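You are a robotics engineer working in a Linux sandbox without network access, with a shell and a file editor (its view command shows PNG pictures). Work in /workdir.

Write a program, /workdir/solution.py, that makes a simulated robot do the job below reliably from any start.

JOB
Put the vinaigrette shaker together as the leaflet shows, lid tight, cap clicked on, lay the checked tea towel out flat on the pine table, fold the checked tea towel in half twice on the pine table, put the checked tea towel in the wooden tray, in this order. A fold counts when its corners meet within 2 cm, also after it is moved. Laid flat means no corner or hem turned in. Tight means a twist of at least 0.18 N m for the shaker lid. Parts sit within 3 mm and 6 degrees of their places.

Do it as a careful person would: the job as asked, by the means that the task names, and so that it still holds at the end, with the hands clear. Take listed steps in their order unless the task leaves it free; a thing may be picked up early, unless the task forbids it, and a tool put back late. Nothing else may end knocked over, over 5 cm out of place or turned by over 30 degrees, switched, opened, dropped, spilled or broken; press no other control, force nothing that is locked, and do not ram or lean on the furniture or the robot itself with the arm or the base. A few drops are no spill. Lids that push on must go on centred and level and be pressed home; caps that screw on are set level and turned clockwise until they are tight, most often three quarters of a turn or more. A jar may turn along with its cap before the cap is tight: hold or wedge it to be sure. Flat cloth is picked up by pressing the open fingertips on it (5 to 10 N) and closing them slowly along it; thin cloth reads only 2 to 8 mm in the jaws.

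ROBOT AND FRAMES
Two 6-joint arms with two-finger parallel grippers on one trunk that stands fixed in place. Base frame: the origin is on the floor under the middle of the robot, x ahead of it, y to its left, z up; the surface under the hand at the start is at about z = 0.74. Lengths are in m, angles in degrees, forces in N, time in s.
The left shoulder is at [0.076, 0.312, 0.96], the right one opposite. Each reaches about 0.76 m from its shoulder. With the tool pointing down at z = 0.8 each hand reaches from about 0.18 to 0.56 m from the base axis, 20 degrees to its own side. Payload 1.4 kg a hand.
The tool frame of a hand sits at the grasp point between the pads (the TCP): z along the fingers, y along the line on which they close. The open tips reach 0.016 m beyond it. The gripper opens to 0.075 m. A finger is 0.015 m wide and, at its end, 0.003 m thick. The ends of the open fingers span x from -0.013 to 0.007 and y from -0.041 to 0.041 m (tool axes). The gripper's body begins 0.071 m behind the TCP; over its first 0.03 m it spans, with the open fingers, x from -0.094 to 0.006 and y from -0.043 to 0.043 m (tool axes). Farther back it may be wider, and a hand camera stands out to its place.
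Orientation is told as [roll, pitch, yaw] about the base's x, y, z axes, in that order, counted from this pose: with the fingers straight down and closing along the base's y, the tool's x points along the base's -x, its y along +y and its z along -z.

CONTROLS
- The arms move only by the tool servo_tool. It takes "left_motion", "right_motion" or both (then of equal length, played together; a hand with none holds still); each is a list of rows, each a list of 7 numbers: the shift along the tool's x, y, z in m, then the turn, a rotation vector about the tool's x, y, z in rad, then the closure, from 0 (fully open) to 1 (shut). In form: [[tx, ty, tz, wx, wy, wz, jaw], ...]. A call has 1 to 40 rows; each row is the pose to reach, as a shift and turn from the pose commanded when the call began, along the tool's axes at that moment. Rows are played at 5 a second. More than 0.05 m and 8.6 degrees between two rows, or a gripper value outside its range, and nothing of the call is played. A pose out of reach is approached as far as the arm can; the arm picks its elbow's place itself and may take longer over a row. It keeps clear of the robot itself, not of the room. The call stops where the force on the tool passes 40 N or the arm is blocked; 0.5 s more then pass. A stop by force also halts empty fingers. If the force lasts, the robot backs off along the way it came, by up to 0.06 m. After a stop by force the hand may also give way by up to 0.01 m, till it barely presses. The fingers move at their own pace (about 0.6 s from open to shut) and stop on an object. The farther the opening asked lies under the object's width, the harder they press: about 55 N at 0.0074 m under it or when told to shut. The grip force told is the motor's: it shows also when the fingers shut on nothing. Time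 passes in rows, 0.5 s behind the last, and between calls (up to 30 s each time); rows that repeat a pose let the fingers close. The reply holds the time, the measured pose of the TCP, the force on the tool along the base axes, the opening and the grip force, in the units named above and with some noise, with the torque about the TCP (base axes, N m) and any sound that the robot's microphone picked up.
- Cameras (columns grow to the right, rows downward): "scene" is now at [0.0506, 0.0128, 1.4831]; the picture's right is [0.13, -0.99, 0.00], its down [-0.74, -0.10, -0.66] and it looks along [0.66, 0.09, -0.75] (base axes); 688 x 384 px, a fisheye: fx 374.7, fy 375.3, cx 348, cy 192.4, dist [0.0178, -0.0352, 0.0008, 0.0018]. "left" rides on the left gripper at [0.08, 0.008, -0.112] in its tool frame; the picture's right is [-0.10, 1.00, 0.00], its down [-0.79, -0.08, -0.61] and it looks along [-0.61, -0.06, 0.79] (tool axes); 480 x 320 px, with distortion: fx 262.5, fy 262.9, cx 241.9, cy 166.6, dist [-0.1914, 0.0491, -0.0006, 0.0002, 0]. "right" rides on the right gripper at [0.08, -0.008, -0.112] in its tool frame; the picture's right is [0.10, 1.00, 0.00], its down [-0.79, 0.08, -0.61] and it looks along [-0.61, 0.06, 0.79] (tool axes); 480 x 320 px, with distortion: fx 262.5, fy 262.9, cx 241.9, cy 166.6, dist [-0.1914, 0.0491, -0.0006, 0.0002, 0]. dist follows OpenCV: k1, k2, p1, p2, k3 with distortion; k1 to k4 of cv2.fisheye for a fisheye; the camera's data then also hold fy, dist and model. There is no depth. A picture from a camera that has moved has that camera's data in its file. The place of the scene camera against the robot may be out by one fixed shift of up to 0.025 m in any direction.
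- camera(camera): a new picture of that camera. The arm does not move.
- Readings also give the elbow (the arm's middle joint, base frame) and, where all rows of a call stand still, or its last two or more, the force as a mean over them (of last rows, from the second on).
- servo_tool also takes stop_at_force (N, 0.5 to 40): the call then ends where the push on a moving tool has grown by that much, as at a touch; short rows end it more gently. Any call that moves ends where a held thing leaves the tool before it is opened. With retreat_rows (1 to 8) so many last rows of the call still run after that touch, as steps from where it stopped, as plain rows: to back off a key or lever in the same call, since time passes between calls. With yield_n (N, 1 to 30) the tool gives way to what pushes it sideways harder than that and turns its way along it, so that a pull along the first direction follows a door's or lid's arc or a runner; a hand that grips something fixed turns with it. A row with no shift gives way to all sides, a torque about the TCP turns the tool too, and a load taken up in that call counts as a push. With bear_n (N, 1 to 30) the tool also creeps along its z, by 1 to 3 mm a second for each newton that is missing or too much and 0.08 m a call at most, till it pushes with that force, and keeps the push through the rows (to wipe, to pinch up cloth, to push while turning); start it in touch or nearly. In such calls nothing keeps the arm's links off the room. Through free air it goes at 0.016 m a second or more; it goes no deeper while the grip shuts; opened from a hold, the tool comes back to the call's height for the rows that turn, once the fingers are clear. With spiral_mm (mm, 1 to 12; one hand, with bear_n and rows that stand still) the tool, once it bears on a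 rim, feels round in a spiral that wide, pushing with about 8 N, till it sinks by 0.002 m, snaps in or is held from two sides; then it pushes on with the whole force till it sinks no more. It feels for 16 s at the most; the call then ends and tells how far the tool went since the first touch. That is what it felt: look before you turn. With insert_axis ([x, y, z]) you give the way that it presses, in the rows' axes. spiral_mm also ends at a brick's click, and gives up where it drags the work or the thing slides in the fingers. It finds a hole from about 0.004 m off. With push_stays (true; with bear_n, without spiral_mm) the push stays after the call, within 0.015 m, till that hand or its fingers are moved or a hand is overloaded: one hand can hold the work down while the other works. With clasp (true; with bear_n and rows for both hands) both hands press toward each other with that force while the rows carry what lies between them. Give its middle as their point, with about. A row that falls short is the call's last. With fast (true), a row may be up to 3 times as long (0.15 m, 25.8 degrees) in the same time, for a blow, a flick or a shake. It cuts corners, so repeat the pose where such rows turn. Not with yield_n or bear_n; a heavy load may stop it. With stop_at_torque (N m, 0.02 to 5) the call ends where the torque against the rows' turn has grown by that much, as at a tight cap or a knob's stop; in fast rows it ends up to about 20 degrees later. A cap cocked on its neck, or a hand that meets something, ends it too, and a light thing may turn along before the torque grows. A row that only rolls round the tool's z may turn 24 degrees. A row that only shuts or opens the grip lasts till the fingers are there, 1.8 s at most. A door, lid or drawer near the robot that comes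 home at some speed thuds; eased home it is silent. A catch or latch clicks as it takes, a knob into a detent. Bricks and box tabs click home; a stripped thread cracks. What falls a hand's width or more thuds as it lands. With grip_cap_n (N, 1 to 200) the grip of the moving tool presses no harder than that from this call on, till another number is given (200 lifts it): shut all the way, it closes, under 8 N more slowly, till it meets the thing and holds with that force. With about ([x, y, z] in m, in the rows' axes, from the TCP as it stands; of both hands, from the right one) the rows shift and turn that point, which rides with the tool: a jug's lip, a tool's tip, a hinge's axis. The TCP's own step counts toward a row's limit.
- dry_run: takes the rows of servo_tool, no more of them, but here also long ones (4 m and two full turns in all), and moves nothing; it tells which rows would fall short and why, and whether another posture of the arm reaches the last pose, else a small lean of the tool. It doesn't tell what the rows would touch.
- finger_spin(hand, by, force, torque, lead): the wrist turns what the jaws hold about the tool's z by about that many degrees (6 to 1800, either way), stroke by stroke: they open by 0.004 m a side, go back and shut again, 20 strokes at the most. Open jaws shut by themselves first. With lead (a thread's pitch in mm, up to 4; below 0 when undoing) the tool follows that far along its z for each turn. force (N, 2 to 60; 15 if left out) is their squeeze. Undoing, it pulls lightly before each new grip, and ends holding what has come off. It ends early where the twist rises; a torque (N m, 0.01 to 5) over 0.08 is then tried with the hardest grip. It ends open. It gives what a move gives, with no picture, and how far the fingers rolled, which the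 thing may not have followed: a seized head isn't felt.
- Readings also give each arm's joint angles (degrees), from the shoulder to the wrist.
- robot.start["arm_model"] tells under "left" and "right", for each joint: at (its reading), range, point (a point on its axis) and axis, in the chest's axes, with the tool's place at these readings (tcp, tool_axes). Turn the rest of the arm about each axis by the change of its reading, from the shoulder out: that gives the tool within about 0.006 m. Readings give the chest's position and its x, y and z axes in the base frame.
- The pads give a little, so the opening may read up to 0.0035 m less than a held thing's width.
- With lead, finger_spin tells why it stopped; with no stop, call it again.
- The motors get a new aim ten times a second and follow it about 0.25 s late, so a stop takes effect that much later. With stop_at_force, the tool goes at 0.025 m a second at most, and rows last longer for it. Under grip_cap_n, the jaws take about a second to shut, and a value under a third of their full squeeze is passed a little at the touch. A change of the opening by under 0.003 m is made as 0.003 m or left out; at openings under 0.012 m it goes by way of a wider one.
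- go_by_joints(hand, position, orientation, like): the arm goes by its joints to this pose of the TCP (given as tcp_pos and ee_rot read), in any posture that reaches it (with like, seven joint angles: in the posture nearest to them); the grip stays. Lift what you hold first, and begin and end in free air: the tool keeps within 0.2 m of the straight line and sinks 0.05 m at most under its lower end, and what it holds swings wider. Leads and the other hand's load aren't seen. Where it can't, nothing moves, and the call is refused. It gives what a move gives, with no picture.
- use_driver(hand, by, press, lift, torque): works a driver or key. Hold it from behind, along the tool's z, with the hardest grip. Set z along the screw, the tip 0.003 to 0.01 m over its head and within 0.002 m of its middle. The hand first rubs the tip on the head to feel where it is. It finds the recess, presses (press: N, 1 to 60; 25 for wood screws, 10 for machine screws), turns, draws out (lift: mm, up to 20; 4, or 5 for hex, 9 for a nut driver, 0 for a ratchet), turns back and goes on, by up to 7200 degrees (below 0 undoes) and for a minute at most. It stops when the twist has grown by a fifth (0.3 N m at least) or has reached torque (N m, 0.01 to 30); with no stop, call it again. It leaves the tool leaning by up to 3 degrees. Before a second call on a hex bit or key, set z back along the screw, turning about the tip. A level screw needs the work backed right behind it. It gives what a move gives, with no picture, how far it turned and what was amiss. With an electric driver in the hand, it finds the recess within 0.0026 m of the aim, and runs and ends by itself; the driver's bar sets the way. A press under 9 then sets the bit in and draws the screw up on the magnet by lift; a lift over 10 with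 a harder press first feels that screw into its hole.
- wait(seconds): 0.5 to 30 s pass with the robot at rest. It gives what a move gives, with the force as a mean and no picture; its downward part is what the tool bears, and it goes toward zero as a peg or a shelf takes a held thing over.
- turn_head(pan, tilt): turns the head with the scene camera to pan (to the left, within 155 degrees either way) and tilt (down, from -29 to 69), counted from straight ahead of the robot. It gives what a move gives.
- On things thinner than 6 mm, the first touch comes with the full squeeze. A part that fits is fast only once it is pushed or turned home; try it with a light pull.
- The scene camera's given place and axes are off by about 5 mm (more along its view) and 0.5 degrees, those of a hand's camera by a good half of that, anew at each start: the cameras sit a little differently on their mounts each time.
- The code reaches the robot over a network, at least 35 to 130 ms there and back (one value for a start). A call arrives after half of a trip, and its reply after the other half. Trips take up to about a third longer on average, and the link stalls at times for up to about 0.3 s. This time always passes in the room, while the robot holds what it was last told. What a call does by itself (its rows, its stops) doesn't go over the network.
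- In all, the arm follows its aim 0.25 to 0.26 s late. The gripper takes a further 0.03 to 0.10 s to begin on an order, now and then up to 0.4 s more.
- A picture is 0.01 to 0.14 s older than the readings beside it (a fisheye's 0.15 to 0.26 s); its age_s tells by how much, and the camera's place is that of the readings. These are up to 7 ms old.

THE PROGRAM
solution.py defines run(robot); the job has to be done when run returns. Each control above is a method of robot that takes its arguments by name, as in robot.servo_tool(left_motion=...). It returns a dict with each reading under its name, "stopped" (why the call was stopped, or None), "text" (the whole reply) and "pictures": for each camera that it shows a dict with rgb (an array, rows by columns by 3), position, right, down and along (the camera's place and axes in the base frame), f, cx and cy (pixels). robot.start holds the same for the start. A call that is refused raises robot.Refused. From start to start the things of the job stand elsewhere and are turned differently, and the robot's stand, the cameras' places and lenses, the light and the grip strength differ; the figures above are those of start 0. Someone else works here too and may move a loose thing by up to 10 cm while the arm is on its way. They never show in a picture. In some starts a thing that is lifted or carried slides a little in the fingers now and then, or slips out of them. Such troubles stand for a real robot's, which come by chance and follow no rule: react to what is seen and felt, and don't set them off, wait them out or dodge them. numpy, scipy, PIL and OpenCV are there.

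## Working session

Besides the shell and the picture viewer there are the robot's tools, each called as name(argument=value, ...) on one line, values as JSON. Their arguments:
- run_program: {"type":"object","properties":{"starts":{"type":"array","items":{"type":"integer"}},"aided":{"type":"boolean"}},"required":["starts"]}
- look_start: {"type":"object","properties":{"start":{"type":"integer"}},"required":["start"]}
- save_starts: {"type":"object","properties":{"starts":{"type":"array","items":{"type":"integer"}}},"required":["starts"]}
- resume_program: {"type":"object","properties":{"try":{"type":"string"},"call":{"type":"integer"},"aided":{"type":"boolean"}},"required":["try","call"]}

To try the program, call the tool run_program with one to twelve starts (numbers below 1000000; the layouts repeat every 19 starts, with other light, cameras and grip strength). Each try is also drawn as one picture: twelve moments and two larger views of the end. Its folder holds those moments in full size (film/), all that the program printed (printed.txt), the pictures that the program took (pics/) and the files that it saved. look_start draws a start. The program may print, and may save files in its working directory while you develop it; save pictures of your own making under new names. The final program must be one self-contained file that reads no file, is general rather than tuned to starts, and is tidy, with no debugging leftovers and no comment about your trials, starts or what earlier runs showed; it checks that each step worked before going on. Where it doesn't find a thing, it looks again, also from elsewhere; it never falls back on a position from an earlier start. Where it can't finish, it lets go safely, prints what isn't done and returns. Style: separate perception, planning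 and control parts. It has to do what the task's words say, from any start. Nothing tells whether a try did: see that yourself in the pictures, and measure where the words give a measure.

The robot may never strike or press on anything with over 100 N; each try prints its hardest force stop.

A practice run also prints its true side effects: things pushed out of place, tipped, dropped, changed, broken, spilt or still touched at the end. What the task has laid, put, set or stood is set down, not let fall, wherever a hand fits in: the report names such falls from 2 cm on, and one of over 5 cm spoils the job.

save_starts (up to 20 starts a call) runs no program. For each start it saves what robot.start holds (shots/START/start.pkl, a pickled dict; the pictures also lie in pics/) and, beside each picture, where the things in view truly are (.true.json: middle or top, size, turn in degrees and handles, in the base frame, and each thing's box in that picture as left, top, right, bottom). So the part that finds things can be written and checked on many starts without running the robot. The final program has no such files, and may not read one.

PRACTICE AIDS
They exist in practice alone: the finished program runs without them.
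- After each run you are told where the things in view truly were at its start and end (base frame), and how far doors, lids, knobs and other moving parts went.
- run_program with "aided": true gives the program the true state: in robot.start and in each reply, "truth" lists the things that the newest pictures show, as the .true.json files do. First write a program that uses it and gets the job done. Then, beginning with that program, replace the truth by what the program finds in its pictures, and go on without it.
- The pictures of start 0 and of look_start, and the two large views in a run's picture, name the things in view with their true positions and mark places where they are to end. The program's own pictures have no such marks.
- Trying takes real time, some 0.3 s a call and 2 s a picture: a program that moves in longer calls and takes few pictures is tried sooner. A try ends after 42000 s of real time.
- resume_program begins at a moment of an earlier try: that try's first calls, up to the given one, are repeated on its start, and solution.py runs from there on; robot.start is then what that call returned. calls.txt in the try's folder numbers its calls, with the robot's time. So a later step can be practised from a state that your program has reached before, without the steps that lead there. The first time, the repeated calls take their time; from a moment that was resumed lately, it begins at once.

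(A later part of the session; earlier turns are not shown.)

View /workdir/view/a.png

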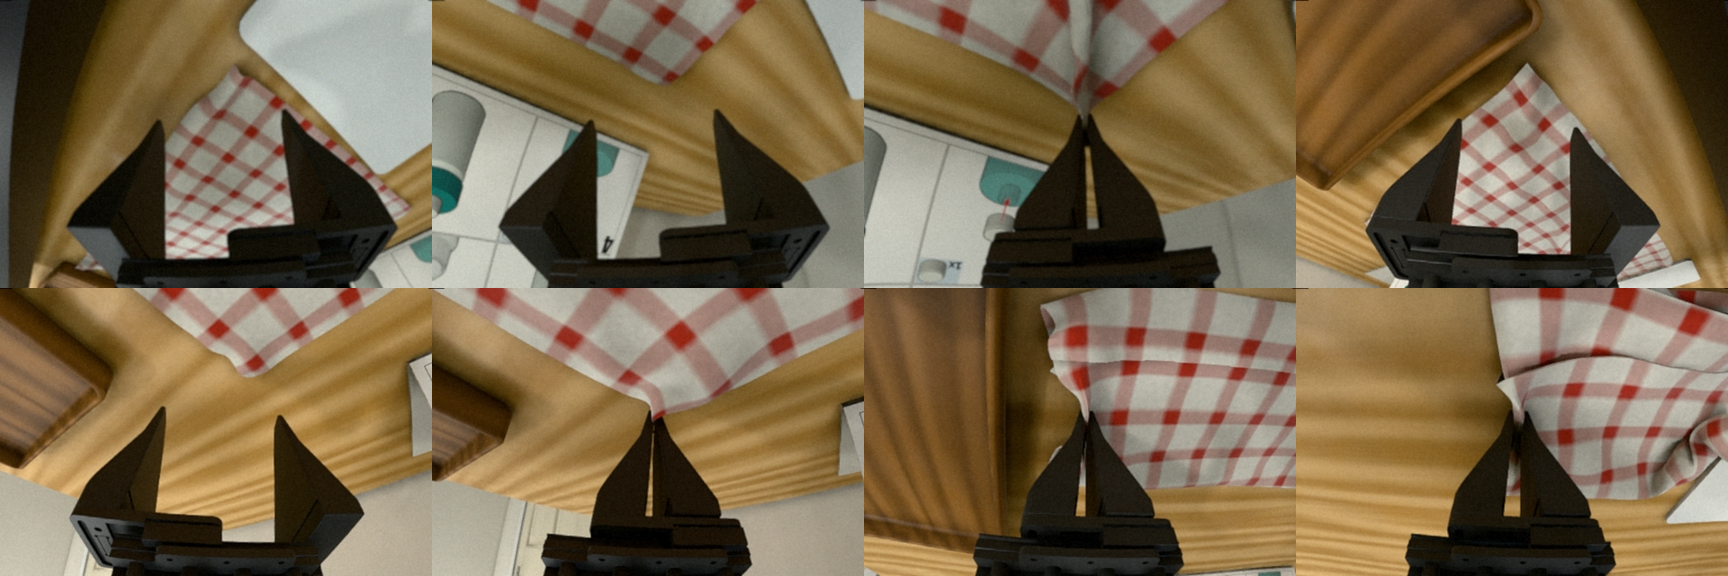

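```bash
cd /workdir/dev; python3 - <<'P'
from env import *
L=load_log('031_start62')
v=[v for v in L['views'] if v.call==394][0]
print(v.truth['checked tea towel'])
from fake import *
rig=FakeRig('030_start62','laid'); layout,parts,spread=rig.extra; print(layout.tray,layout.board,spread)
room=Room(layout,parts.values(),heap=False); Lh,R=rig.arms
# reach maps for pinches: best cost by yaw
for arm,pts in ((Lh,[(0.24,-0.1),(0.27,-0.13),(0.27,-0.2),(0.27,-0.25),(0.24,0.2),(0.44,-0.1)]),(R,[(0.41,0.1),(0.41,0.15),(0.41,0.2),(0.41,0.25),(0.24,0.1),(0.24,0.2),(0.24,-0.1)])):
    for p in pts:
        out=[]
        for yaw in range(-180,180,30):
            pose=plan_pinch(arm,vec(p,TABLE),[(0,yaw)],room,0.045)
            out.append('  .' if pose is None else '%3d'%angle_between(pose.R[:,2],-UP))
        print(arm.name,p,' '.join(out))
P
```

```text
{'name': 'checked tea towel', 'centre': [0.419, -0.037, 0.743], 'corners': [[0.234, -0.283, 0.748], [0.582, -0.274, 0.741], [0.595, 0.191, 0.769], [0.266, 0.211, 0.741]], 'top_z': 0.777, 'own_corners': [[0.234, -0.283, 0.748], [0.266, 0.211, 0.741], [0.593, 0.188, 0.757], [0.582, -0.274, 0.741]], 'lies_open': 0.92}
Slab(centre=array([ 0.333, -0.434]), yaw=np.float64(-8.224681540081278), size=(0.305, 0.235)) Slab(centre=array([0.358, 0.293]), yaw=np.float64(-4.311711320179669), size=(0.24, 0.17)) Slab(centre=array([ 0.4  , -0.045]), yaw=-4, size=(np.float64(0.3331124567227628), np.float64(0.4726561898927261)))
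left (0.24, -0.1)   0  23  23   0   0   0   0   0   .   .   .   .
left (0.27, -0.13)   7   0   0   7   7   7   0   0  32   .   .   .
left (0.27, -0.2)   7   .  23  23  23   .   .   .   .   .   .   .
left (0.27, -0.25)   .   .  39  32  32   .   .   .   .   .   .   .
left (0.24, 0.2)   .   .  23   0  23   .   .   .   0   7   .   .
left (0.44, -0.1)   .   .   .  23  23  23  23   .   .   .   .   .
right (0.41, 0.1)   .   .   .   .  23   .  23  23  23  23  39   .
right (0.41, 0.15)   .   .   .   .   .   .  39  32  32  32   .   .
right (0.41, 0.2)   .   .   .   .   .   .   .  39  39  39   .   .
right (0.41, 0.25)   .   .   .   .   .   .   .   .   .   .   .   .
right (0.24, 0.1)   0   .   .   .   7   0   0   0   0   0  23  23
right (0.24, 0.2)   .   .   .   .   .   .   .   .  15  23  23   .
right (0.24, -0.1)   .   .   .  32   0   0   0   0   0   0  23  23
```

```bash
cd /workdir/dev; cat > xg.py <<'P'
def C(): return np.array(TRUTH['checked tea towel']['own_corners'])
def mm(v): return (np.asarray(v)*1000).round(0).astype(int).tolist()
def corner_guess(S,u,side): return Corner(S.at(u*S.size[0]/2,side*S.size[1]/2),heading(S.yaw-side*(90+45*u)))
def peek(job,arm,point,yaw):
    job.rig.travel(arm,holding(arm,at_height(point,0.81)+heading(yaw)*0.01,yaw),height=0.81,hold=3,gap=WIDEST); return job.rig.look(arm)
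def fold1(job,inset,turn,land,height,drag=0.04):
    rig=job.rig; S=job.spread; cloth=job.survey(); far={}; near={}; c0=C()
    for arm in rig.arms:
        for d,u in ((near,-1),(far,1)):
            g=corner_guess(S,u,arm.side); d[arm]=replace(cloth.corner_near(g,0.07) or cloth.tip_toward(-g.inward),inward=g.inward)
    for arm in rig.arms:
        far[arm]=replace(job.find_corner(arm,far[arm],True),inward=far[arm].inward)
        job.pinch_corner(arm,far[arm],True,inset[arm.side<0]); trace('moved',mm(C()-c0),'open',arm.opening,level=0); c0=C()
        if arm.side>0: job.carry({arm:[(arm.target.to_base(TIPS)+vec(0,-0.02,0),None)]},pace=0.01)
    ends={arm:near[arm].tip+heading(S.yaw)*drag+near[arm].inward*land[arm.side<0] for arm in rig.arms}
    half=S.size[0]/2-0.02
    def at(arm,angle):
        start=arm_start[arm]; share=min(angle/60,1); side=(ends[arm]-start)@heading(S.yaw+90)*(1-share)
        return at_height(ends[arm]+heading(S.yaw)*half*(1+heading(angle)[0])-heading(S.yaw+90)*side,TABLE+0.004+0.95*half*heading(angle)[1])
    arm_start={arm:arm.target.to_base(TIPS) for arm in rig.arms}
    inward=lambda arm,a: S.yaw-arm.side*(135-turn[arm.side<0]*np.clip((a-45)/90,0,1))
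    job.carry({arm:[(at(arm,a),inward(arm,a)) for a in (45,60,75,90,105,120,135,150)] for arm in rig.arms},pace=0.02,hold=3)
    for arm in rig.arms:
        guess=replace(near[arm],tip=near[arm].tip+heading(S.yaw)*drag); v=rig.look(arm)
        k=1 if arm.side>0 else 0; ends[arm]=at_height(C()[k],TABLE)+near[arm].inward*land[arm.side<0]
    rig.look(); c0=C()
    job.carry({arm:[(at_height(ends[arm],TABLE+height[arm.side<0]),None)] for arm in rig.arms},pace=0.012,hold=3)
    rig.look(); c=C(); trace('landed tips',[mm(fingertips(a)-c[k]) for a,k in zip(rig.arms,(1,0))],'corners',mm(c[2]-c[1]),mm(c[3]-c[0]),'tail moved',mm(c[:2]-c0[:2]),level=0)
    job.release(*rig.arms); rig.look(); c=C(); trace('released',mm(c[2]-c[1]),mm(c[3]-c[0]),mm(c[:2]-c0[:2]),level=0)
    for arm,k in zip(rig.arms,(1,0)): peek(job,arm,c[k],-45*arm.side)
    job.withdraw(); job.survey(); checkpoint('fold1',rig,(job.layout,job.parts,S))
def slide_tray(job):
    rig=job.rig; R=rig.right; T=job.layout.tray; p=T.at(0,-T.size[1]/2+0.003,TABLE+0.012); pose=tips_at(p,tool_axes(T.yaw))
    rig.travel(R,pose.raised(0.04),gap=0.04); rig.settle({R:pose.raised(0.04)},within=0.003); rig.straight({R:pose},pace=0.01); rig.grip([R],0,rows=4,hold=5,grip_cap_n=25); f=R.force
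    rig.straight({R:pose.shifted(vec(0.02,0,0))},pace=0.005,free=False); rig.look(); trace('tray',R.opening,f,R.force,mm(R.pose.p-pose.p),TRUTH.get('wooden tray'),level=0)
    rig.straight({R:pose},pace=0.005,free=False); rig.grip([R],0.04,rows=3); rig.straight({R:pose.raised(0.05)})
def resume(robot):
    rig,(layout,parts,spread)=restore(robot,BLOB); job=TowelJob(rig,layout,parts.values()); job.parts=parts; job.spread=spread; return job
P
mk(){ cat xg.py > /tmp/x.py; echo "$1" >> /tmp/x.py; }; cat > mk.sh <<'P'
#!/bin/bash
# mk.sh LIB RUN CHECKPOINT 'body'
cd /workdir/dev; cat $1 > /tmp/x.py; printf 'def body(robot):\n    job=resume(robot); rig=job.rig; L,R=rig.arms\n    %s\n' "$4" >> /tmp/x.py; python3 build.py /tmp/x.py $2 $3
P
chmod +x mk.sh; ./mk.sh xg.py 030_start62 laid 'fold1(job,(0.014,0.014),(0,90),(0.024,0.024),(0.02,0.02)); slide_tray(job)'
```

```text
resume 030_start62 call 379
```

resume_program(try="030_start62", call=379, aided=true)

```text
start 62: the program ran to its end; ended at 901 s after 47 calls; force stops 0; side effects: none; picture: runs/032_start62/film.png
truly, at the start (base frame, m): vinaigrette shaker middle [0.567, 0.199, 0.767], turned 81.0 degrees; strainer insert middle [0.406, 0.342, 0.754], turned -126.0 degrees; shaker lid middle [0.308, 0.396, 0.764], turned -136.0 degrees; spout cap middle [0.326, 0.236, 0.755], turned -21.0 degrees; checked tea towel middle [0.373, -0.029, 0.764], its own corners [[0.402, -0.084, 0.741], [0.246, 0.004, 0.741], [0.295, -0.092, 0.743], [0.57, -0.007, 0.741]], 16% lying open; pine table top [0.535, -0.05, 0.74], turned -90.0 degrees; linen tray top [0.336, -0.437, 0.745], turned -99.0 degrees; prep board middle [0.36, 0.296, 0.743], turned -94.0 degrees
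truly, at the end (base frame, m): vinaigrette shaker middle [0.387, 0.424, 0.8], turned 4.0 degrees; shaker lid middle [0.387, 0.424, 0.862], turned 98.0 degrees; spout cap middle [0.387, 0.424, 0.878], turned 9.0 degrees; checked tea towel middle [0.317, -0.035, 0.744], its own corners [[0.235, -0.281, 0.743], [0.268, 0.212, 0.741], [0.278, 0.198, 0.762], [0.262, -0.261, 0.757]], 44% lying open; pine table top [0.535, -0.05, 0.74], turned -90.0 degrees; linen tray top [0.346, -0.437, 0.745], turned -98.0 degrees; wooden tray middle [0.346, -0.437, 0.755], turned -98.0 degrees; prep board middle [0.36, 0.296, 0.743], turned -94.0 degrees
[390] moved [[3, 0, -11], [19, 11, -1], [12, -8, 32], [16, 18, 0]] open 0.0022
[401] moved [[7, -4, -5], [0, 0, 0], [-29, -12, -25], [-5, 8, 15]] open 0.0016
[407] landed tips [[15, -20, 20], [20, 12, 18]] corners [26, -10, 12] [23, 15, 8] tail moved [[-1, 2, -2], [-1, 0, 0]]
[410] released [10, -14, 21] [27, 20, 14] [[-1, 2, -3], [-3, 0, 0]]
[423] tray 0.006 [-0.54  0.27  5.07] [-3.92  0.99  0.85] [16, 0, 1] {'name': 'wooden tray', 'centre': [0.35, -0.436, 0.755], 'size': [0.235, 0.305, 0.03], 'yaw': -98.0, 'tilt': 0, 'foot_top_z': [0.74, 0.77]}
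real 199 calls 426
```

```bash
cd /workdir/dev; cat > v9.py <<'P'
from env import *
import sys
def mark(v):
    im=np.ascontiguousarray(v.rgb).copy(); t=v.truth.get('checked tea towel')
    for k,c in enumerate(t['own_corners'] if t else []):
        p=v.project(np.array(c)).astype(int); cv2.circle(im,tuple(map(int,p)),2,(0,0,255),-1); cv2.putText(im,str(k),(int(p[0])+4,int(p[1])-4),0,0.45,(0,0,255),1)
    return im
if __name__=='__main__':
    ims=[]
    for a in sys.argv[1].split(','):
        r,lo,hi=a.split(':'); L=load_log(r); vs=[v for v in L['views'] if int(lo)<=v.call<=int(hi) and (not v.fisheye or len(sys.argv)>4)]; print([v.call for v in vs])
        ims+=[mark(v)[50:370,150:630] if v.fisheye else mark(v) for v in vs]
    show(ims,int(sys.argv[2]),float(sys.argv[3]))
P
python3 v9.py 032_start62:388:420 4 0.85 s
```

```text
[390, 393, 401, 403, 404, 405, 407, 410, 412, 414, 417]
```

View /workdir/view/a.png

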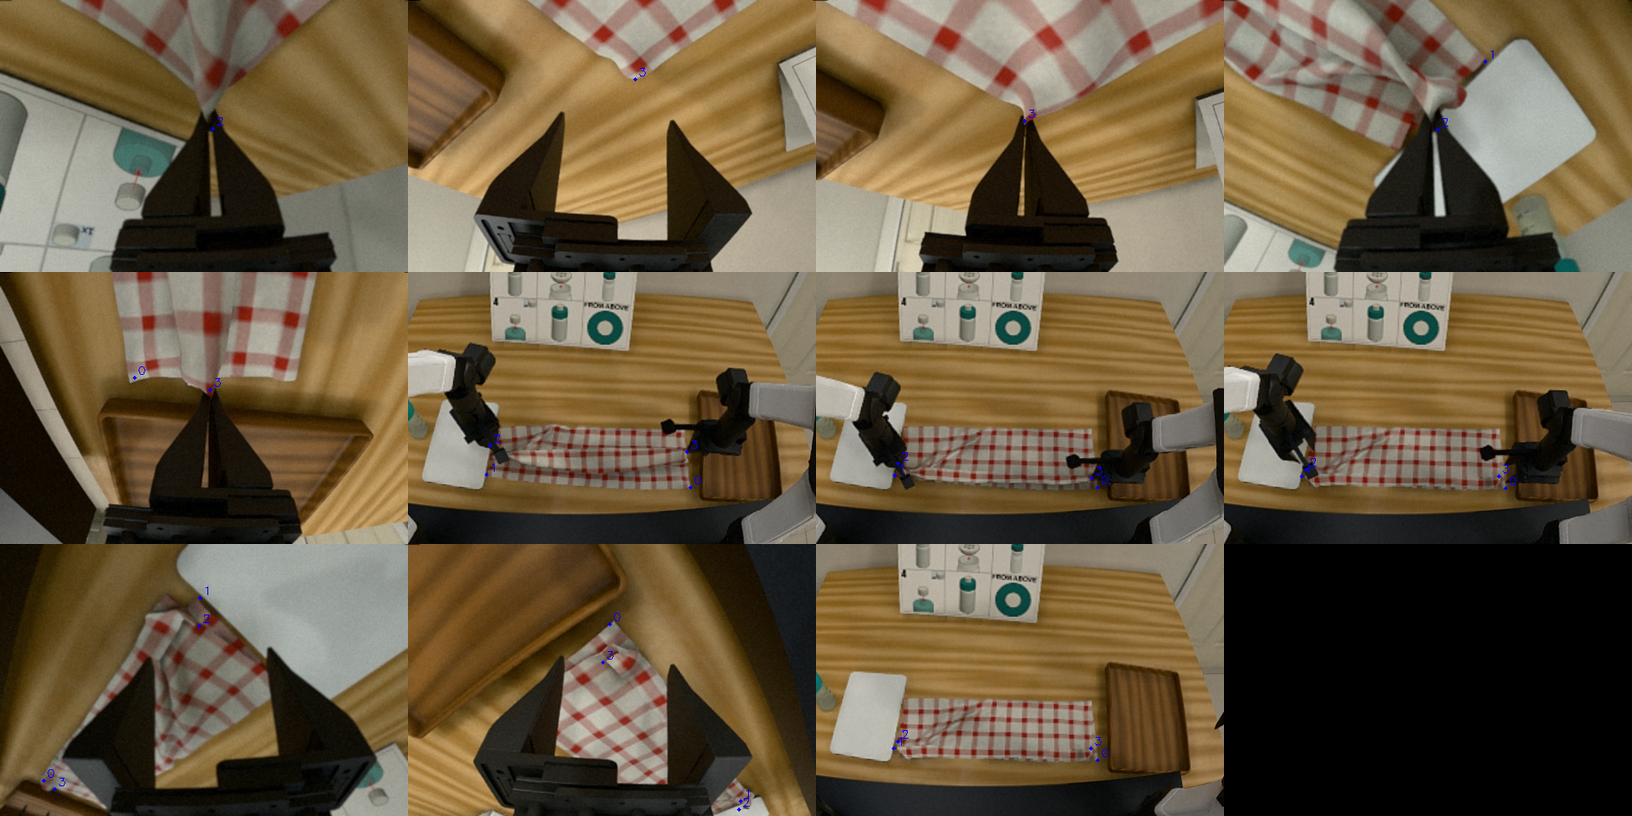

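```bash
cd /workdir/dev; python3 - <<'P'
from ed import *
f='/workdir/dev/xg.py'
sub(f,"trace('moved',mm(C()-c0),'open',arm.opening,level=0)","trace('moved',mm(C()-c0),'open',arm.opening,towel_held(arm),level=0)")
sub(f,"job.release(*rig.arms); rig.look(); c=C(); trace('released'","trace([a.force for a in rig.arms],[a.opening for a in rig.arms],level=0); job.release(*rig.arms); rig.look(); c=C(); trace('released'")
P
./mk.sh xg.py 030_start62 laid 'fold1(job,(0.003,0.005),(45,45),(0.004,0.004),(0.008,0.008),drag=0.02)'
```

```text
resume 030_start62 call 379
```

resume_program(try="030_start62", call=379, aided=true)

```text
start 62: the program ran to its end; ended at 850 s after 24 calls; force stops 0; side effects: checked towel is still touched; picture: runs/033_start62/film.png
truly, at the start (base frame, m): vinaigrette shaker middle [0.567, 0.199, 0.767], turned 81.0 degrees; strainer insert middle [0.406, 0.342, 0.754], turned -126.0 degrees; shaker lid middle [0.308, 0.396, 0.764], turned -136.0 degrees; spout cap middle [0.326, 0.236, 0.755], turned -21.0 degrees; checked tea towel middle [0.373, -0.029, 0.764], its own corners [[0.402, -0.084, 0.741], [0.246, 0.004, 0.741], [0.295, -0.092, 0.743], [0.57, -0.007, 0.741]], 16% lying open; pine table top [0.535, -0.05, 0.74], turned -90.0 degrees; linen tray top [0.336, -0.437, 0.745], turned -99.0 degrees; prep board middle [0.36, 0.296, 0.743], turned -94.0 degrees
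truly, at the end (base frame, m): checked tea towel middle [0.416, -0.043, 0.742], its own corners [[0.228, -0.28, 0.755], [0.26, 0.209, 0.741], [0.585, 0.181, 0.762], [0.567, -0.291, 0.741]], 94% lying open; pine table top [0.535, -0.05, 0.74], turned -90.0 degrees; linen tray top [0.336, -0.437, 0.745], turned -99.0 degrees; shaker leaflet middle [0.772, 0.039, 0.873], turned -96.0 degrees; prep board middle [0.36, 0.296, 0.743], turned -94.0 degrees; wooden tray middle [0.336, -0.437, 0.755], turned -99.0 degrees
[391] moved [[-3, 1, -2], [8, 8, -1], [8, -9, 40], [2, 1, 0]] open 0.0012 holds c2 at [2. 4. 8.]
[403] 
    ~~~~~~~~~~^^^^^^^^^^^^^^^^^^^^^^^^^^^^^^^^^^^^^^^^^^^^^^^^^^^^^^^^^^^^^^^^^^^^^^^
  File "solution.py", line 2192, in pinch
    self.check_grips()
    ~~~~~~~~~~~~~~~~^^
  File "solution.py", line 2198, in check_grips
    raise Dropped(f"the {arm.name} hand has no hold on the towel")
<run_path>.Dropped: the right hand has no hold on the towel

real 103 calls 403
```

```bash
cd /workdir/dev; python3 v9.py 033_start62:388:430 4 0.85 s
```

```text
[390, 391, 394, 403]
```

View /workdir/view/a.png

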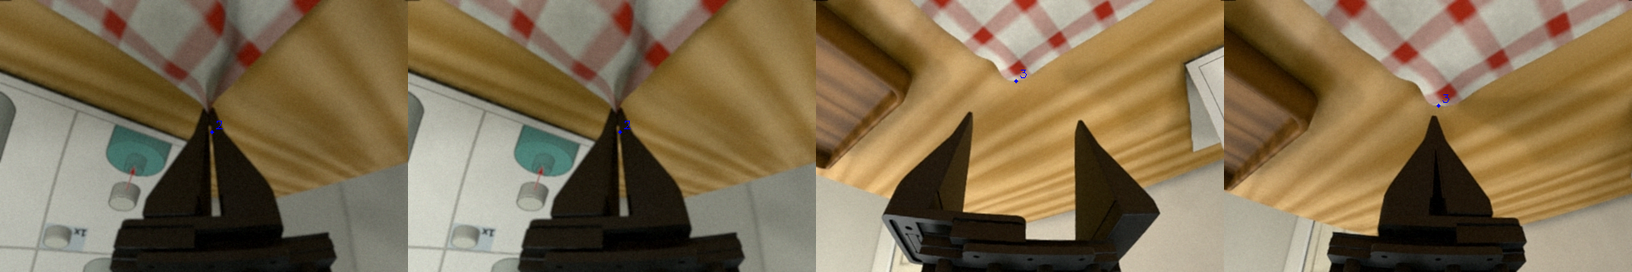

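```bash
cd /workdir/dev; ./mk.sh xg.py 030_start62 laid 'fold1(job,(0.011,0.013),(45,45),(0.004,0.002),(0.008,0.008),drag=0.02)'
```

```text
resume 030_start62 call 379
```

resume_program(try="030_start62", call=379, aided=true)

```text
start 62: the program ran to its end; ended at 880 s after 41 calls; force stops 0; side effects: none; picture: runs/034_start62/film.png
truly, at the start (base frame, m): vinaigrette shaker middle [0.567, 0.199, 0.767], turned 81.0 degrees; strainer insert middle [0.406, 0.342, 0.754], turned -126.0 degrees; shaker lid middle [0.308, 0.396, 0.764], turned -136.0 degrees; spout cap middle [0.326, 0.236, 0.755], turned -21.0 degrees; checked tea towel middle [0.373, -0.029, 0.764], its own corners [[0.402, -0.084, 0.741], [0.246, 0.004, 0.741], [0.295, -0.092, 0.743], [0.57, -0.007, 0.741]], 16% lying open; pine table top [0.535, -0.05, 0.74], turned -90.0 degrees; linen tray top [0.336, -0.437, 0.745], turned -99.0 degrees; prep board middle [0.36, 0.296, 0.743], turned -94.0 degrees
truly, at the end (base frame, m): vinaigrette shaker middle [0.387, 0.424, 0.8], turned 4.0 degrees; shaker lid middle [0.387, 0.424, 0.862], turned 98.0 degrees; spout cap middle [0.387, 0.424, 0.878], turned 9.0 degrees; checked tea towel middle [0.309, -0.036, 0.743], its own corners [[0.229, -0.279, 0.743], [0.266, 0.212, 0.741], [0.276, 0.193, 0.748], [0.261, -0.264, 0.751]], 47% lying open; pine table top [0.535, -0.05, 0.74], turned -90.0 degrees; linen tray top [0.336, -0.437, 0.745], turned -99.0 degrees; wooden tray middle [0.336, -0.437, 0.755], turned -99.0 degrees; prep board middle [0.36, 0.296, 0.743], turned -94.0 degrees
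[392] moved [[0, 4, -7], [17, 12, -1], [9, -11, 48], [12, 12, 0]] open 0.0016 holds c2 at [ 1.  1. -1.]
[404] moved [[10, -7, -9], [0, 0, 0], [-29, -11, -30], [0, 12, 18]] open 0.0016 holds c3 at [ 2. -1. -8.]
[410] landed tips [[10, -5, 10], [12, 2, 11]] corners [12, -4, 9] [15, 6, 1] tail moved [[-1, 2, -7], [-4, 0, 0]]
[410] [array([-0.07, -1.27,  1.69]), array([-2.07, -0.85,  5.24])] [0.0016, 0.0016]
[413] released [10, -19, 7] [32, 15, 8] [[3, 1, -5], [-4, 0, 0]]
real 158 calls 420
```

```bash
cd /workdir/dev; python3 v9.py 034_start62:399:430 4 0.85 s; python3 -c "import mujoco; print(mujoco.__version__)"
```

```text
[403, 404, 406, 407, 408, 410, 413, 415, 417, 420]
3.10.0
```

View /workdir/view/a.png

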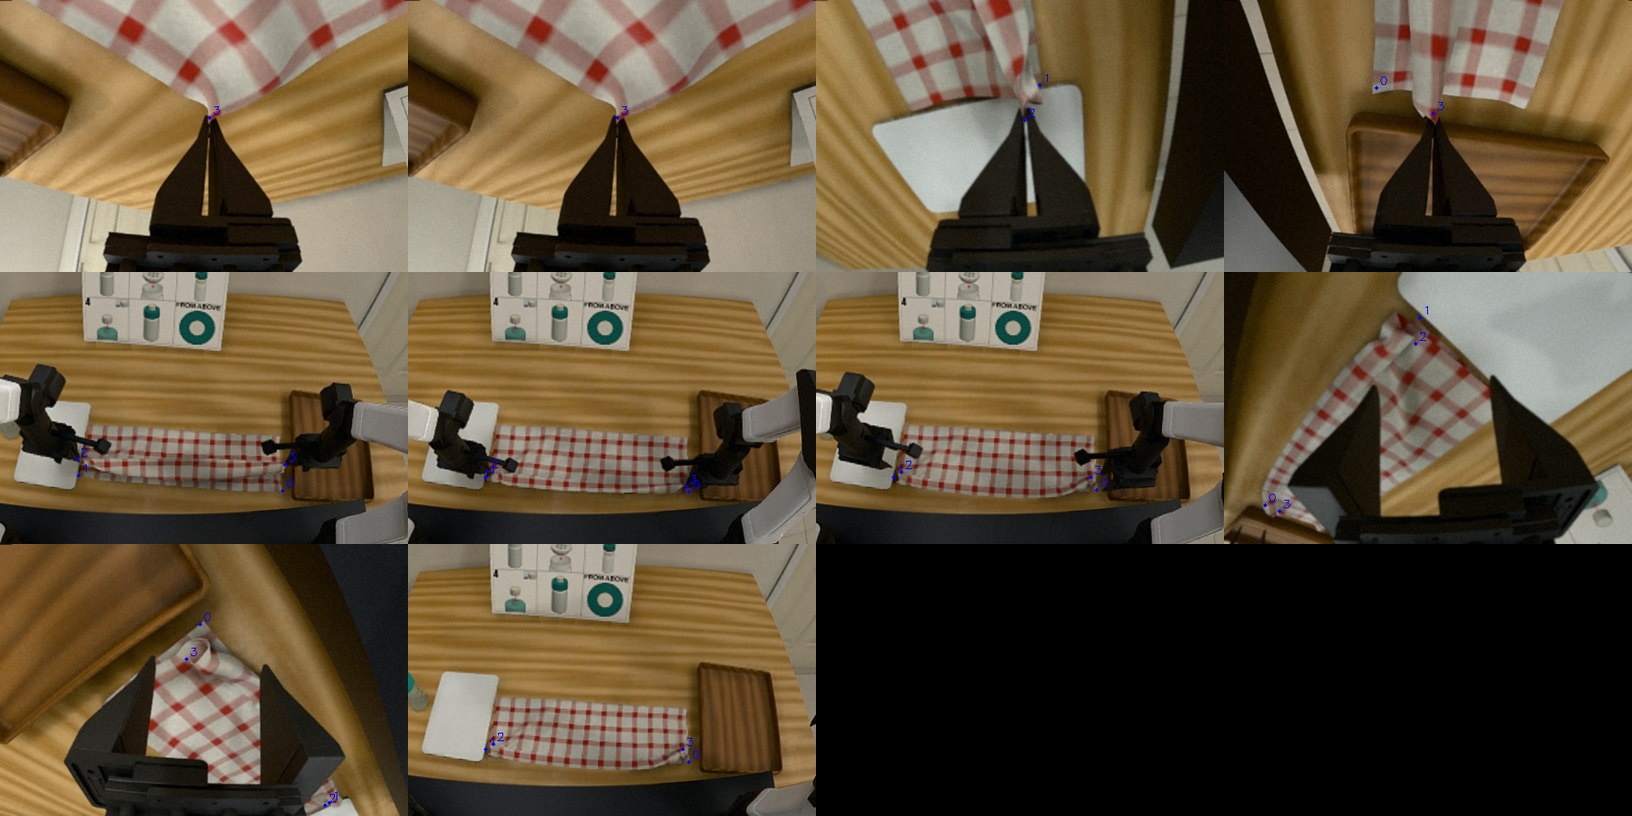

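```bash
cd /workdir/dev; cat > xh.py <<'P'
def C(): return np.array(TRUTH['checked tea towel']['own_corners'])
def mm(v): return (np.asarray(v)*1000).round(0).astype(int).tolist()
def peek(job,arm,point,yaw):
    job.rig.travel(arm,holding(arm,at_height(point,0.81)+heading(yaw)*0.01,yaw),height=0.81,hold=3,gap=WIDEST); return job.rig.look(arm)
def resume(robot):
    rig,(layout,parts,spread)=restore(robot,BLOB); job=TowelJob(rig,layout,parts.values()); job.parts=parts; job.spread=spread; return job
def box(job):
    cloth=job.survey(); (cx,cy),(w,h),a=cv2.minAreaRect(cloth.contour.astype(np.float32))
    if w<h: w,h,a=h,w,a+90
    return Slab(vec(cx,cy),wrap(a-90,180)+90,(w,h))
def pinch_pair(job,points,yaws,gap):
    rig=job.rig
    poses={a:plan_pinch(a,p,[(0,yaws[a]),(0,yaws[a]+180)],job.room,gap) for a,p in points.items()}
    for a,p in poses.items(): rig.travel(a,overhead(a,p,p.p[2]+0.06),hold=0,gap=gap,grip_cap_n=200)
    up={a:p.raised(0.02) for a,p in poses.items()}
    rig.straight(up,pace=0.015); rig.settle(up,within=0.0012); rig.straight(poses,pace=0.006,free=False,hold=0)
    for push in (5,8,11):
        rig.follow({a:[p] for a,p in poses.items()},push=-UP*push,least=2)
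        if min(a.force[2] for a in poses)>5: break
    trace('pressed',[(mm(a.pose.p-p.p),a.force[2],round(yaw_of(p))) for a,p in poses.items()],level=0)
    for _ in range(2):
        with contextlib.suppress(Dropped):
            rig.grip(list(poses),0,rows=8,hold=3); break
    rig.straight(up,pace=0.01)
    line=bearing(points[rig.left]-points[rig.right])
    for a,p in poses.items(): job.grips[a]=wrap(yaw_of(p)-line); rig.look(a)
    trace('pinched',[a.opening for a in poses],level=0); job.check_grips()
def pair(job,stations,span,**o):
    """stations: (centre xy, z, bearing of the line from the right hand to the left)"""
    job.carry({a:[(vec(c[:2],z)+heading(line)*a.side*span/2,line) for c,z,line in stations] for a in job.rig.arms},**o)
def lay(job,free,way,length,span,line,floor=TABLE,extra=0.0,pace=0.018):
    """free: where the free edge is to lie; way: bearing from there to the held edge"""
    u=heading(way); top=floor+length+0.02
    pair(job,[(free-u*(0.04+extra),top,line)],span,hold=6,pace=pace); job.rig.look(); trace('hang',mm(C()),level=1)
    st=[(-0.01,1.0),(0.1,0.92),(0.27,0.8),(0.54,0.63),(0.82,0.38),(0.97,0.17)]
    pair(job,[(free+u*(a*length-extra*(1-a)),floor+h*length,line) for a,h in st]+[(free+u*(length-0.012),floor+0.01,line)],span,pace=pace); job.rig.look()
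def gaps():
    c=C(); return 'c2-c1',mm(c[2]-c[1]),'c3-c0',mm(c[3]-c[0]),'c1-c0',mm(c[1]-c[0]),'max',round(1000*norm(c[:,None]-c).max()),'open',TRUTH['checked tea towel']['lies_open']
def fold1(job,away,gap=0.04):
    rig=job.rig; L,R=rig.arms; job.survey(); c=C(); a,b=(c[1]+c[2])/2,(c[0]+c[3])/2; u=unit(at_height(a-b,0)); line=bearing(u)
    pinch_pair(job,{L:a-u*0.012,R:b+u*0.012},{L:line,R:line},gap); span=norm((a-b)[:2])-0.022; mid=(a+b)/2
    pair(job,[(mid,TABLE+0.15,line)],span,hold=0,pace=0.018)
    lay(job,vec(0.28 if away else 0.45,mid[1],0),0 if away else 180,0.165,span,90)
    trace('laid',*gaps(),level=0); job.release(L,R); job.withdraw(); job.survey(); trace('fold1',*gaps(),level=0); checkpoint('fold1',rig,(job.layout,job.parts,job.spread))
def fold2(job,away,gap=0.04):
    rig=job.rig; L,R=rig.arms; B=box(job); c=C(); mid=c.mean(0); along=(mid[:2]-B.centre)@B.axes[0]; w=B.size[1]/2-0.012; line=B.yaw-90
    pinch_pair(job,{L:B.at(along,-w),R:B.at(along,w)},{L:line,R:line},gap); mid=B.at(along,0)
    pair(job,[(mid,TABLE+0.27,line),(vec(0.38,0.05),TABLE+0.27,90)],2*w,hold=0,pace=0.018)
    lay(job,vec(0.25 if away else 0.5,0.05,0),0 if away else 180,0.245,2*w,90)
    trace('laid',*gaps(),level=0); job.release(L,R); job.withdraw(); job.survey(); trace('fold2',*gaps(),level=0); checkpoint('fold2',rig,(job.layout,job.parts,job.spread))
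P
./mk.sh xh.py 030_start62 laid 'fold1(job,True); fold2(job,False)'
```

```text
resume 030_start62 call 379
```

resume_program(try="030_start62", call=379, aided=true)

```text
start 62: the program ran to its end; ended at 877 s after 28 calls; force stops 0; side effects: none; picture: runs/035_start62/film.png
truly, at the start (base frame, m): vinaigrette shaker middle [0.567, 0.199, 0.767], turned 81.0 degrees; strainer insert middle [0.406, 0.342, 0.754], turned -126.0 degrees; shaker lid middle [0.308, 0.396, 0.764], turned -136.0 degrees; spout cap middle [0.326, 0.236, 0.755], turned -21.0 degrees; checked tea towel middle [0.373, -0.029, 0.764], its own corners [[0.402, -0.084, 0.741], [0.246, 0.004, 0.741], [0.295, -0.092, 0.743], [0.57, -0.007, 0.741]], 16% lying open; pine table top [0.535, -0.05, 0.74], turned -90.0 degrees; linen tray top [0.336, -0.437, 0.745], turned -99.0 degrees; prep board middle [0.36, 0.296, 0.743], turned -94.0 degrees
truly, at the end (base frame, m): vinaigrette shaker middle [0.387, 0.424, 0.8], turned 4.0 degrees; shaker lid middle [0.387, 0.424, 0.862], turned 98.0 degrees; spout cap middle [0.387, 0.424, 0.878], turned 9.0 degrees; checked tea towel middle [0.361, -0.037, 0.743], its own corners [[0.265, -0.283, 0.746], [0.286, 0.211, 0.741], [0.299, 0.214, 0.75], [0.278, -0.279, 0.743]], 50% lying open; pine table top [0.535, -0.05, 0.74], turned -90.0 degrees; linen tray top [0.336, -0.437, 0.745], turned -99.0 degrees; prep board middle [0.36, 0.296, 0.743], turned -94.0 degrees; shaker leaflet middle [0.772, 0.039, 0.873], turned -96.0 degrees; wooden tray middle [0.336, -0.437, 0.755], turned -99.0 degrees
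[389] pressed [([-3, 1, -9], (6.89), -93), ([0, 2, 7], (13.6), 87)]
[394] pinched [0.0024, 0.0018]
[399] laid c2-c1 [9, 3, 7] c3-c0 [13, 4, -3] c1-c0 [-3, 497, -5] max 500 open 0.47
[404] fold1 c2-c1 [13, 3, 9] c3-c0 [13, 4, -3] c1-c0 [21, 494, -5] max 498 open 0.5
[407] racks, **options)
           ~~~~~~~~~^^^^^^^^^^^^^^^^^^^
  File "solution.py", line 1619, in play
    if self._servo(list(batch), motions, options):
       ~~~~~~~~~~~^^^^^^^^^^^^^^^^^^^^^^^^^^^^^^^
  File "solution.py", line 1638, in _servo
    raise Trouble(f"the arm was stopped: {stopped}")
<run_path>.Trouble: the arm was stopped: out of reach

real 144 calls 407
```

```bash
cd /workdir/dev; python3 v9.py 035_start62:382:480 4 0.85 s
```

```text
[393, 394, 397, 399, 404, 405]
```

View /workdir/view/a.png

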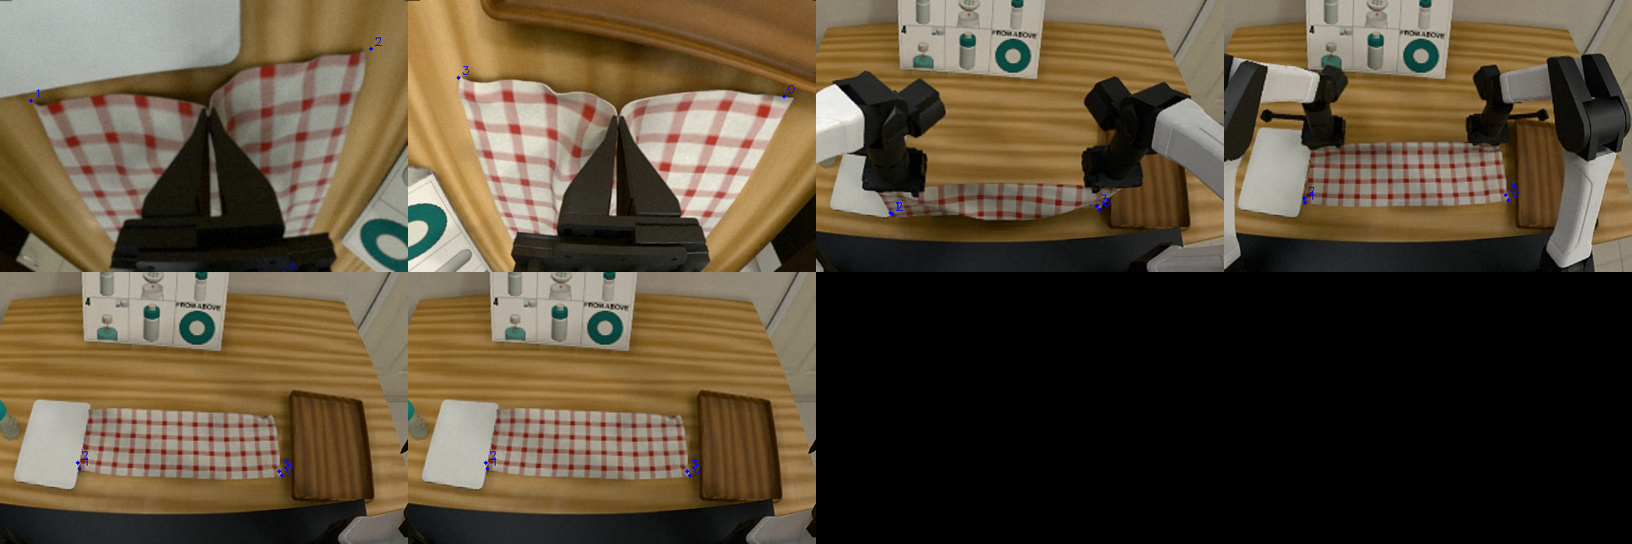

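```bash
cd /workdir/dev; ./tr.sh 035_start62 | grep -v '^ *[~F_]' | head -20; python3 - <<'P'
from env import *
L=load_log('035_start62')
for v in L['views']:
    t=v.truth.get('checked tea towel'); print(v.call,np.array(t['own_corners']).tolist(),t['top_z'], None if v.hand is None else v.hand.to_base(TIPS))
print(L['calls'][-1][2]['text'][-700:])
P
./tr.sh 030_start62 | grep calibrated
```

```text
  s: 12.9), (8.2 15.1), (3.7 0.8), (2.0 1.0), (2.1 1.5), (1.5
[389] pressed [([-3, 1, -9], (6.89), -93), ([0, 2, 7], (13.6), 87)]
[390] > stopped in row 5 (right hand): the held thing left the tool; the commanded pose is now the measured one
[394] pinched [0.0024, 0.0018]
[397] hang [[250, -285, 750], [237, 210, 769], [237, 208, 765], [256, -278, 755]]
[399] laid c2-c1 [9, 3, 7] c3-c0 [13, 4, -3] c1-c0 [-3, 497, -5] max 500 open 0.47
[404] fold1 c2-c1 [13, 3, 9] c3-c0 [13, 4, -3] c1-c0 [21, 494, -5] max 498 open 0.5
[404] checkpoint fold1
[407] > right hand out of reach, approached as far as the arm can: row 15 (row 15: the arm would meet the other arm; short by 0.041 m and 3.0 degrees)
[407] racks, **options)
if self._servo(list(batch), motions, options):
raise Trouble(f"the arm was stopped: {stopped}")
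<run_path>.Trouble: the arm was stopped: out of reach

380 [[0.231, -0.281, 0.757], [0.252, 0.201, 0.742], [0.595, 0.202, 0.741], [0.566, -0.292, 0.741]] 0.76 None
393 [[0.255, -0.292, 0.743], [0.295, 0.205, 0.741], [0.583, 0.2, 0.741], [0.557, -0.292, 0.741]] 0.796 [0.443 0.182 0.781]
394 [[0.255, -0.292, 0.743], [0.295, 0.205, 0.741], [0.583, 0.2, 0.741], [0.557, -0.292, 0.741]] 0.796 [ 0.41  -0.277  0.787]
397 [[0.25, -0.285, 0.75], [0.237, 0.21, 0.769], [0.237, 0.208, 0.765], [0.256, -0.278, 0.755]] 0.94 None
399 [[0.275, -0.293, 0.746], [0.272, 0.204, 0.741], [0.281, 0.207, 0.748], [0.288, -0.289, 0.743]] 0.767 None
404 [[0.265, -0.283, 0.746], [0.286, 0.211, 0.741], [0.299, 0.214, 0.75], [0.278, -0.279, 0.743]] 0.77 None
405 [[0.265, -0.283, 0.746], [0.286, 0.211, 0.741], [0.299, 0.214, 0.75], [0.278, -0.279, 0.743]] 0.77 None
 angles: [42.2, 57.5, 0.0, 58.1, 55.1, 100.0, 43.0]
left_elbow: [0.2402, 0.1369, 1.1021]
right_tcp_pos: [0.3257, -0.127, 0.9388]
right_ee_rot: [-3.0, 0.7, -5.9]
right_force: [-3.4, -1.3, -0.3]
right_torque: [0.0, 0.05, 0.06]
right_opening: 0.05
right_grip_force: 0.0
right_joint angles: [29.5, 20.3, 0.0, 90.2, 71.9, 92.1, 35.4]
right_elbow: [0.157, -0.245, 1.208]
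right hand out of reach, approached as far as the arm can: row 15 (row 15: the arm would meet the other arm; short by 0.041 m and 3.0 degrees)
right joints allow a turn about the tool's z of: [80.0, 0.0]
chest position: [-0.0001, 0.0001, 0.96]
chest axes: [[1.0, 0.0, 0.0], [0.0, 1.0, 0.0], [0.0, 0.0, 1.0]]
head pan, tilt: [0.0, 58.1]
[33] calibrated [0.2 0.4 0.5 -0.2 -1.3 3.1 2.6 -1.4 2.4 -3. -2.9 4.1 -0.7 0. -0.1 -0. 1.4 -0.4 -4. 0.9 1.5 -16.5 -1.6 15.7 6. -2.4 -2.2 -0.3 -0.1 0.3 14.9 -0.3 4.3
```

```bash
cd /workdir/dev; python3 - <<'P'
from ed import *
f='/workdir/dev/xh.py'
cut(f,'def fold1(',None,'''def fold1(job,bias=0.0,gap=0.04):
    rig=job.rig; L,R=rig.arms; job.survey(); c=C(); a,b=(c[0]+c[1])/2,(c[2]+c[3])/2; u=unit(at_height(a-b,0)); line=bearing(u)
    sh=heading(line-90)*bias
    pinch_pair(job,{L:a-u*0.012+sh,R:b+u*0.012+sh},{L:line,R:line},gap); span=norm((a-b)[:2])-0.024; mid=(a+b)/2
    pair(job,[(mid,TABLE+0.15,line),(mid,TABLE+0.28,line),(vec(0.45,-0.03),TABLE+0.28,90)],span,hold=0,pace=0.02)
    lay(job,vec(0.485,-0.03,0),180,0.245,span,90)
    trace('laid',*gaps(),level=0); job.release(L,R); job.withdraw(); job.survey(); trace('fold1',*gaps(),level=0); checkpoint('fold1',rig,(job.layout,job.parts,job.spread))
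def fold2(job,bias=0.0,gap=0.04):
    rig=job.rig; L,R=rig.arms; B=box(job); c=C(); mid=c.mean(0); along=(mid[:2]-B.centre)@B.axes[0]+bias; w=B.size[1]/2-0.014; line=B.yaw+90
    pinch_pair(job,{L:B.at(along,w),R:B.at(along,-w+0.004)},{L:line,R:line},gap); mid=B.at(along,0)
    pair(job,[(mid,TABLE+0.19,line)],2*w-0.004,hold=0,pace=0.018)
    lay(job,vec(0.355,0.12,0),-90,0.168,2*w-0.004,180)
    trace('laid',*gaps(),level=0); job.release(L,R); job.withdraw(); job.survey(); trace('fold2',*gaps(),level=0); checkpoint('fold2',rig,(job.layout,job.parts,job.spread))
''')
sub(f,"""    for a,p in poses.items(): rig.travel(a,overhead(a,p,p.p[2]+0.06),hold=0,gap=gap,grip_cap_n=200)
""","""    rig.follow({a:[overhead(a,p.shifted(vec(0,0.1*a.side,0))),overhead(a,p,p.p[2]+0.06)] for a,p in poses.items()},hold=0,gap=gap,grip_cap_n=200)
""")
sub(f,"trace('hang',mm(C()),level=1)","trace('hang',mm(C()),level=0)")
sub('60_towel.py',"""        self.rig.straight({arm: overhead(arm, arm.target) for arm in arms}, hold=0)
""","""        self.rig.straight({arm: overhead(arm, arm.target.shifted(vec(0, 0.05 * arm.side, 0))) for arm in arms}, hold=0)
""")
P
./mk.sh xh.py 030_start62 laid 'fold1(job); fold2(job)'; cat > fk.py <<'P'
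from fake import *
src=open('/tmp/x.py').read(); exec(src)
rig=FakeRig(sys.argv[1],sys.argv[2]); layout,parts,spread=rig.extra; job=TowelJob(rig,layout,parts.values()); job.parts=parts; job.spread=spread; rig.room=job.room
n=rig.L['states'][sys.argv[2]][0]; rig.view=[v for v in rig.L['views'] if v.fisheye and v.call<=n+1][-1]; sol_dev.TRUTH.update(rig.view.truth)
resume=lambda r: job
if len(sys.argv)>3: exec(sys.argv[3])
body(None); print('rows',rig.rows)
P
python3 fk.py 030_start62 laid 'box=lambda j:Slab(vec(0.362,-0.03),90,(0.34,0.25))' 2>&1 | cut -c1-200 | tail -20
```

```text
resume 030_start62 call 379
[0] pressed [([0, 0, 0], (6.0), -1), ([0, 0, 0], (6.0), -1)]
[0] pinched [0.002, 0.002]
[0] hang [[231, -281, 757], [252, 201, 742], [595, 202, 741], [566, -292, 741]]
[0] laid c2-c1 [343, 1, -1] c3-c0 [335, -11, -16] c1-c0 [21, 482, -15] max 605 open 0.95
[0] fold1 c2-c1 [343, 1, -1] c3-c0 [335, -11, -16] c1-c0 [21, 482, -15] max 605 open 0.95
[0] pressed [([0, 0, 0], (6.0), 0), ([0, 0, 0], (6.0), 0)]
[0] pinched [0.002, 0.002]
[0] hang [[231, -281, 757], [252, 201, 742], [595, 202, 741], [566, -292, 741]]
[0] laid c2-c1 [343, 1, -1] c3-c0 [335, -11, -16] c1-c0 [21, 482, -15] max 605 open 0.95
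[0] fold2 c2-c1 [343, 1, -1] c3-c0 [335, -11, -16] c1-c0 [21, 482, -15] max 605 open 0.95
rows 320
```

resume_program(try="030_start62", call=379, aided=true)

```text
start 62: the program ran to its end; ended at 807 s after 2 calls; force stops 0; side effects: none; picture: runs/036_start62/film.png
truly, at the start (base frame, m): vinaigrette shaker middle [0.567, 0.199, 0.767], turned 81.0 degrees; strainer insert middle [0.406, 0.342, 0.754], turned -126.0 degrees; shaker lid middle [0.308, 0.396, 0.764], turned -136.0 degrees; spout cap middle [0.326, 0.236, 0.755], turned -21.0 degrees; checked tea towel middle [0.373, -0.029, 0.764], its own corners [[0.402, -0.084, 0.741], [0.246, 0.004, 0.741], [0.295, -0.092, 0.743], [0.57, -0.007, 0.741]], 16% lying open; pine table top [0.535, -0.05, 0.74], turned -90.0 degrees; linen tray top [0.336, -0.437, 0.745], turned -99.0 degrees; prep board middle [0.36, 0.296, 0.743], turned -94.0 degrees
truly, at the end (base frame, m): shaker lid middle [0.387, 0.424, 0.862], turned 98.0 degrees; spout cap middle [0.387, 0.424, 0.878], turned 9.0 degrees; checked tea towel middle [0.413, -0.043, 0.742], its own corners [[0.231, -0.281, 0.757], [0.252, 0.201, 0.742], [0.595, 0.202, 0.741], [0.566, -0.292, 0.741]], 95% lying open; pine table top [0.535, -0.05, 0.74], turned -90.0 degrees; linen tray top [0.336, -0.437, 0.745], turned -99.0 degrees; shaker leaflet middle [0.772, 0.039, 0.873], turned -96.0 degrees; prep board middle [0.36, 0.296, 0.743], turned -94.0 degrees; wooden tray middle [0.336, -0.437, 0.755], turned -99.0 degrees
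[381] racks, **options)
           ~~~~~~~~~^^^^^^^^^^^^^^^^^^^
  File "solution.py", line 1619, in play
    if self._servo(list(batch), motions, options):
       ~~~~~~~~~~~^^^^^^^^^^^^^^^^^^^^^^^^^^^^^^^
  File "solution.py", line 1638, in _servo
    raise Trouble(f"the arm was stopped: {stopped}")
<run_path>.Trouble: the arm was stopped: out of reach

real 6 calls 381
```

```bash
cd /workdir/dev; python3 v9.py 036_start62:382:480 4 0.85 s
```

```text
[]Traceback (most recent call last):
  File "/workdir/dev/v9.py", line 13, in <module>
    show(ims,int(sys.argv[2]),float(sys.argv[3]))
    ~~~~^^^^^^^^^^^^^^^^^^^^^^^^^^^^^^^^^^^^^^^^^
  File "/workdir/dev/env.py", line 6, in show
    def show(ims,cols=2,scale=1.0,out='/workdir/view/a.png'): mont.mont([np.ascontiguousarray(i) for i in ims],out,cols,scale)
                                                              ~~~~~~~~~^^^^^^^^^^^^^^^^^^^^^^^^^^^^^^^^^^^^^^^^^^^^^^^^^^^^^^^
  File "/workdir/dev/mont.py", line 12, in mont
    w=max(i.width for i in ims); h=max(i.height for i in ims); rows=-(-len(ims)//cols)
ValueError: max() iterable argument is empty
```

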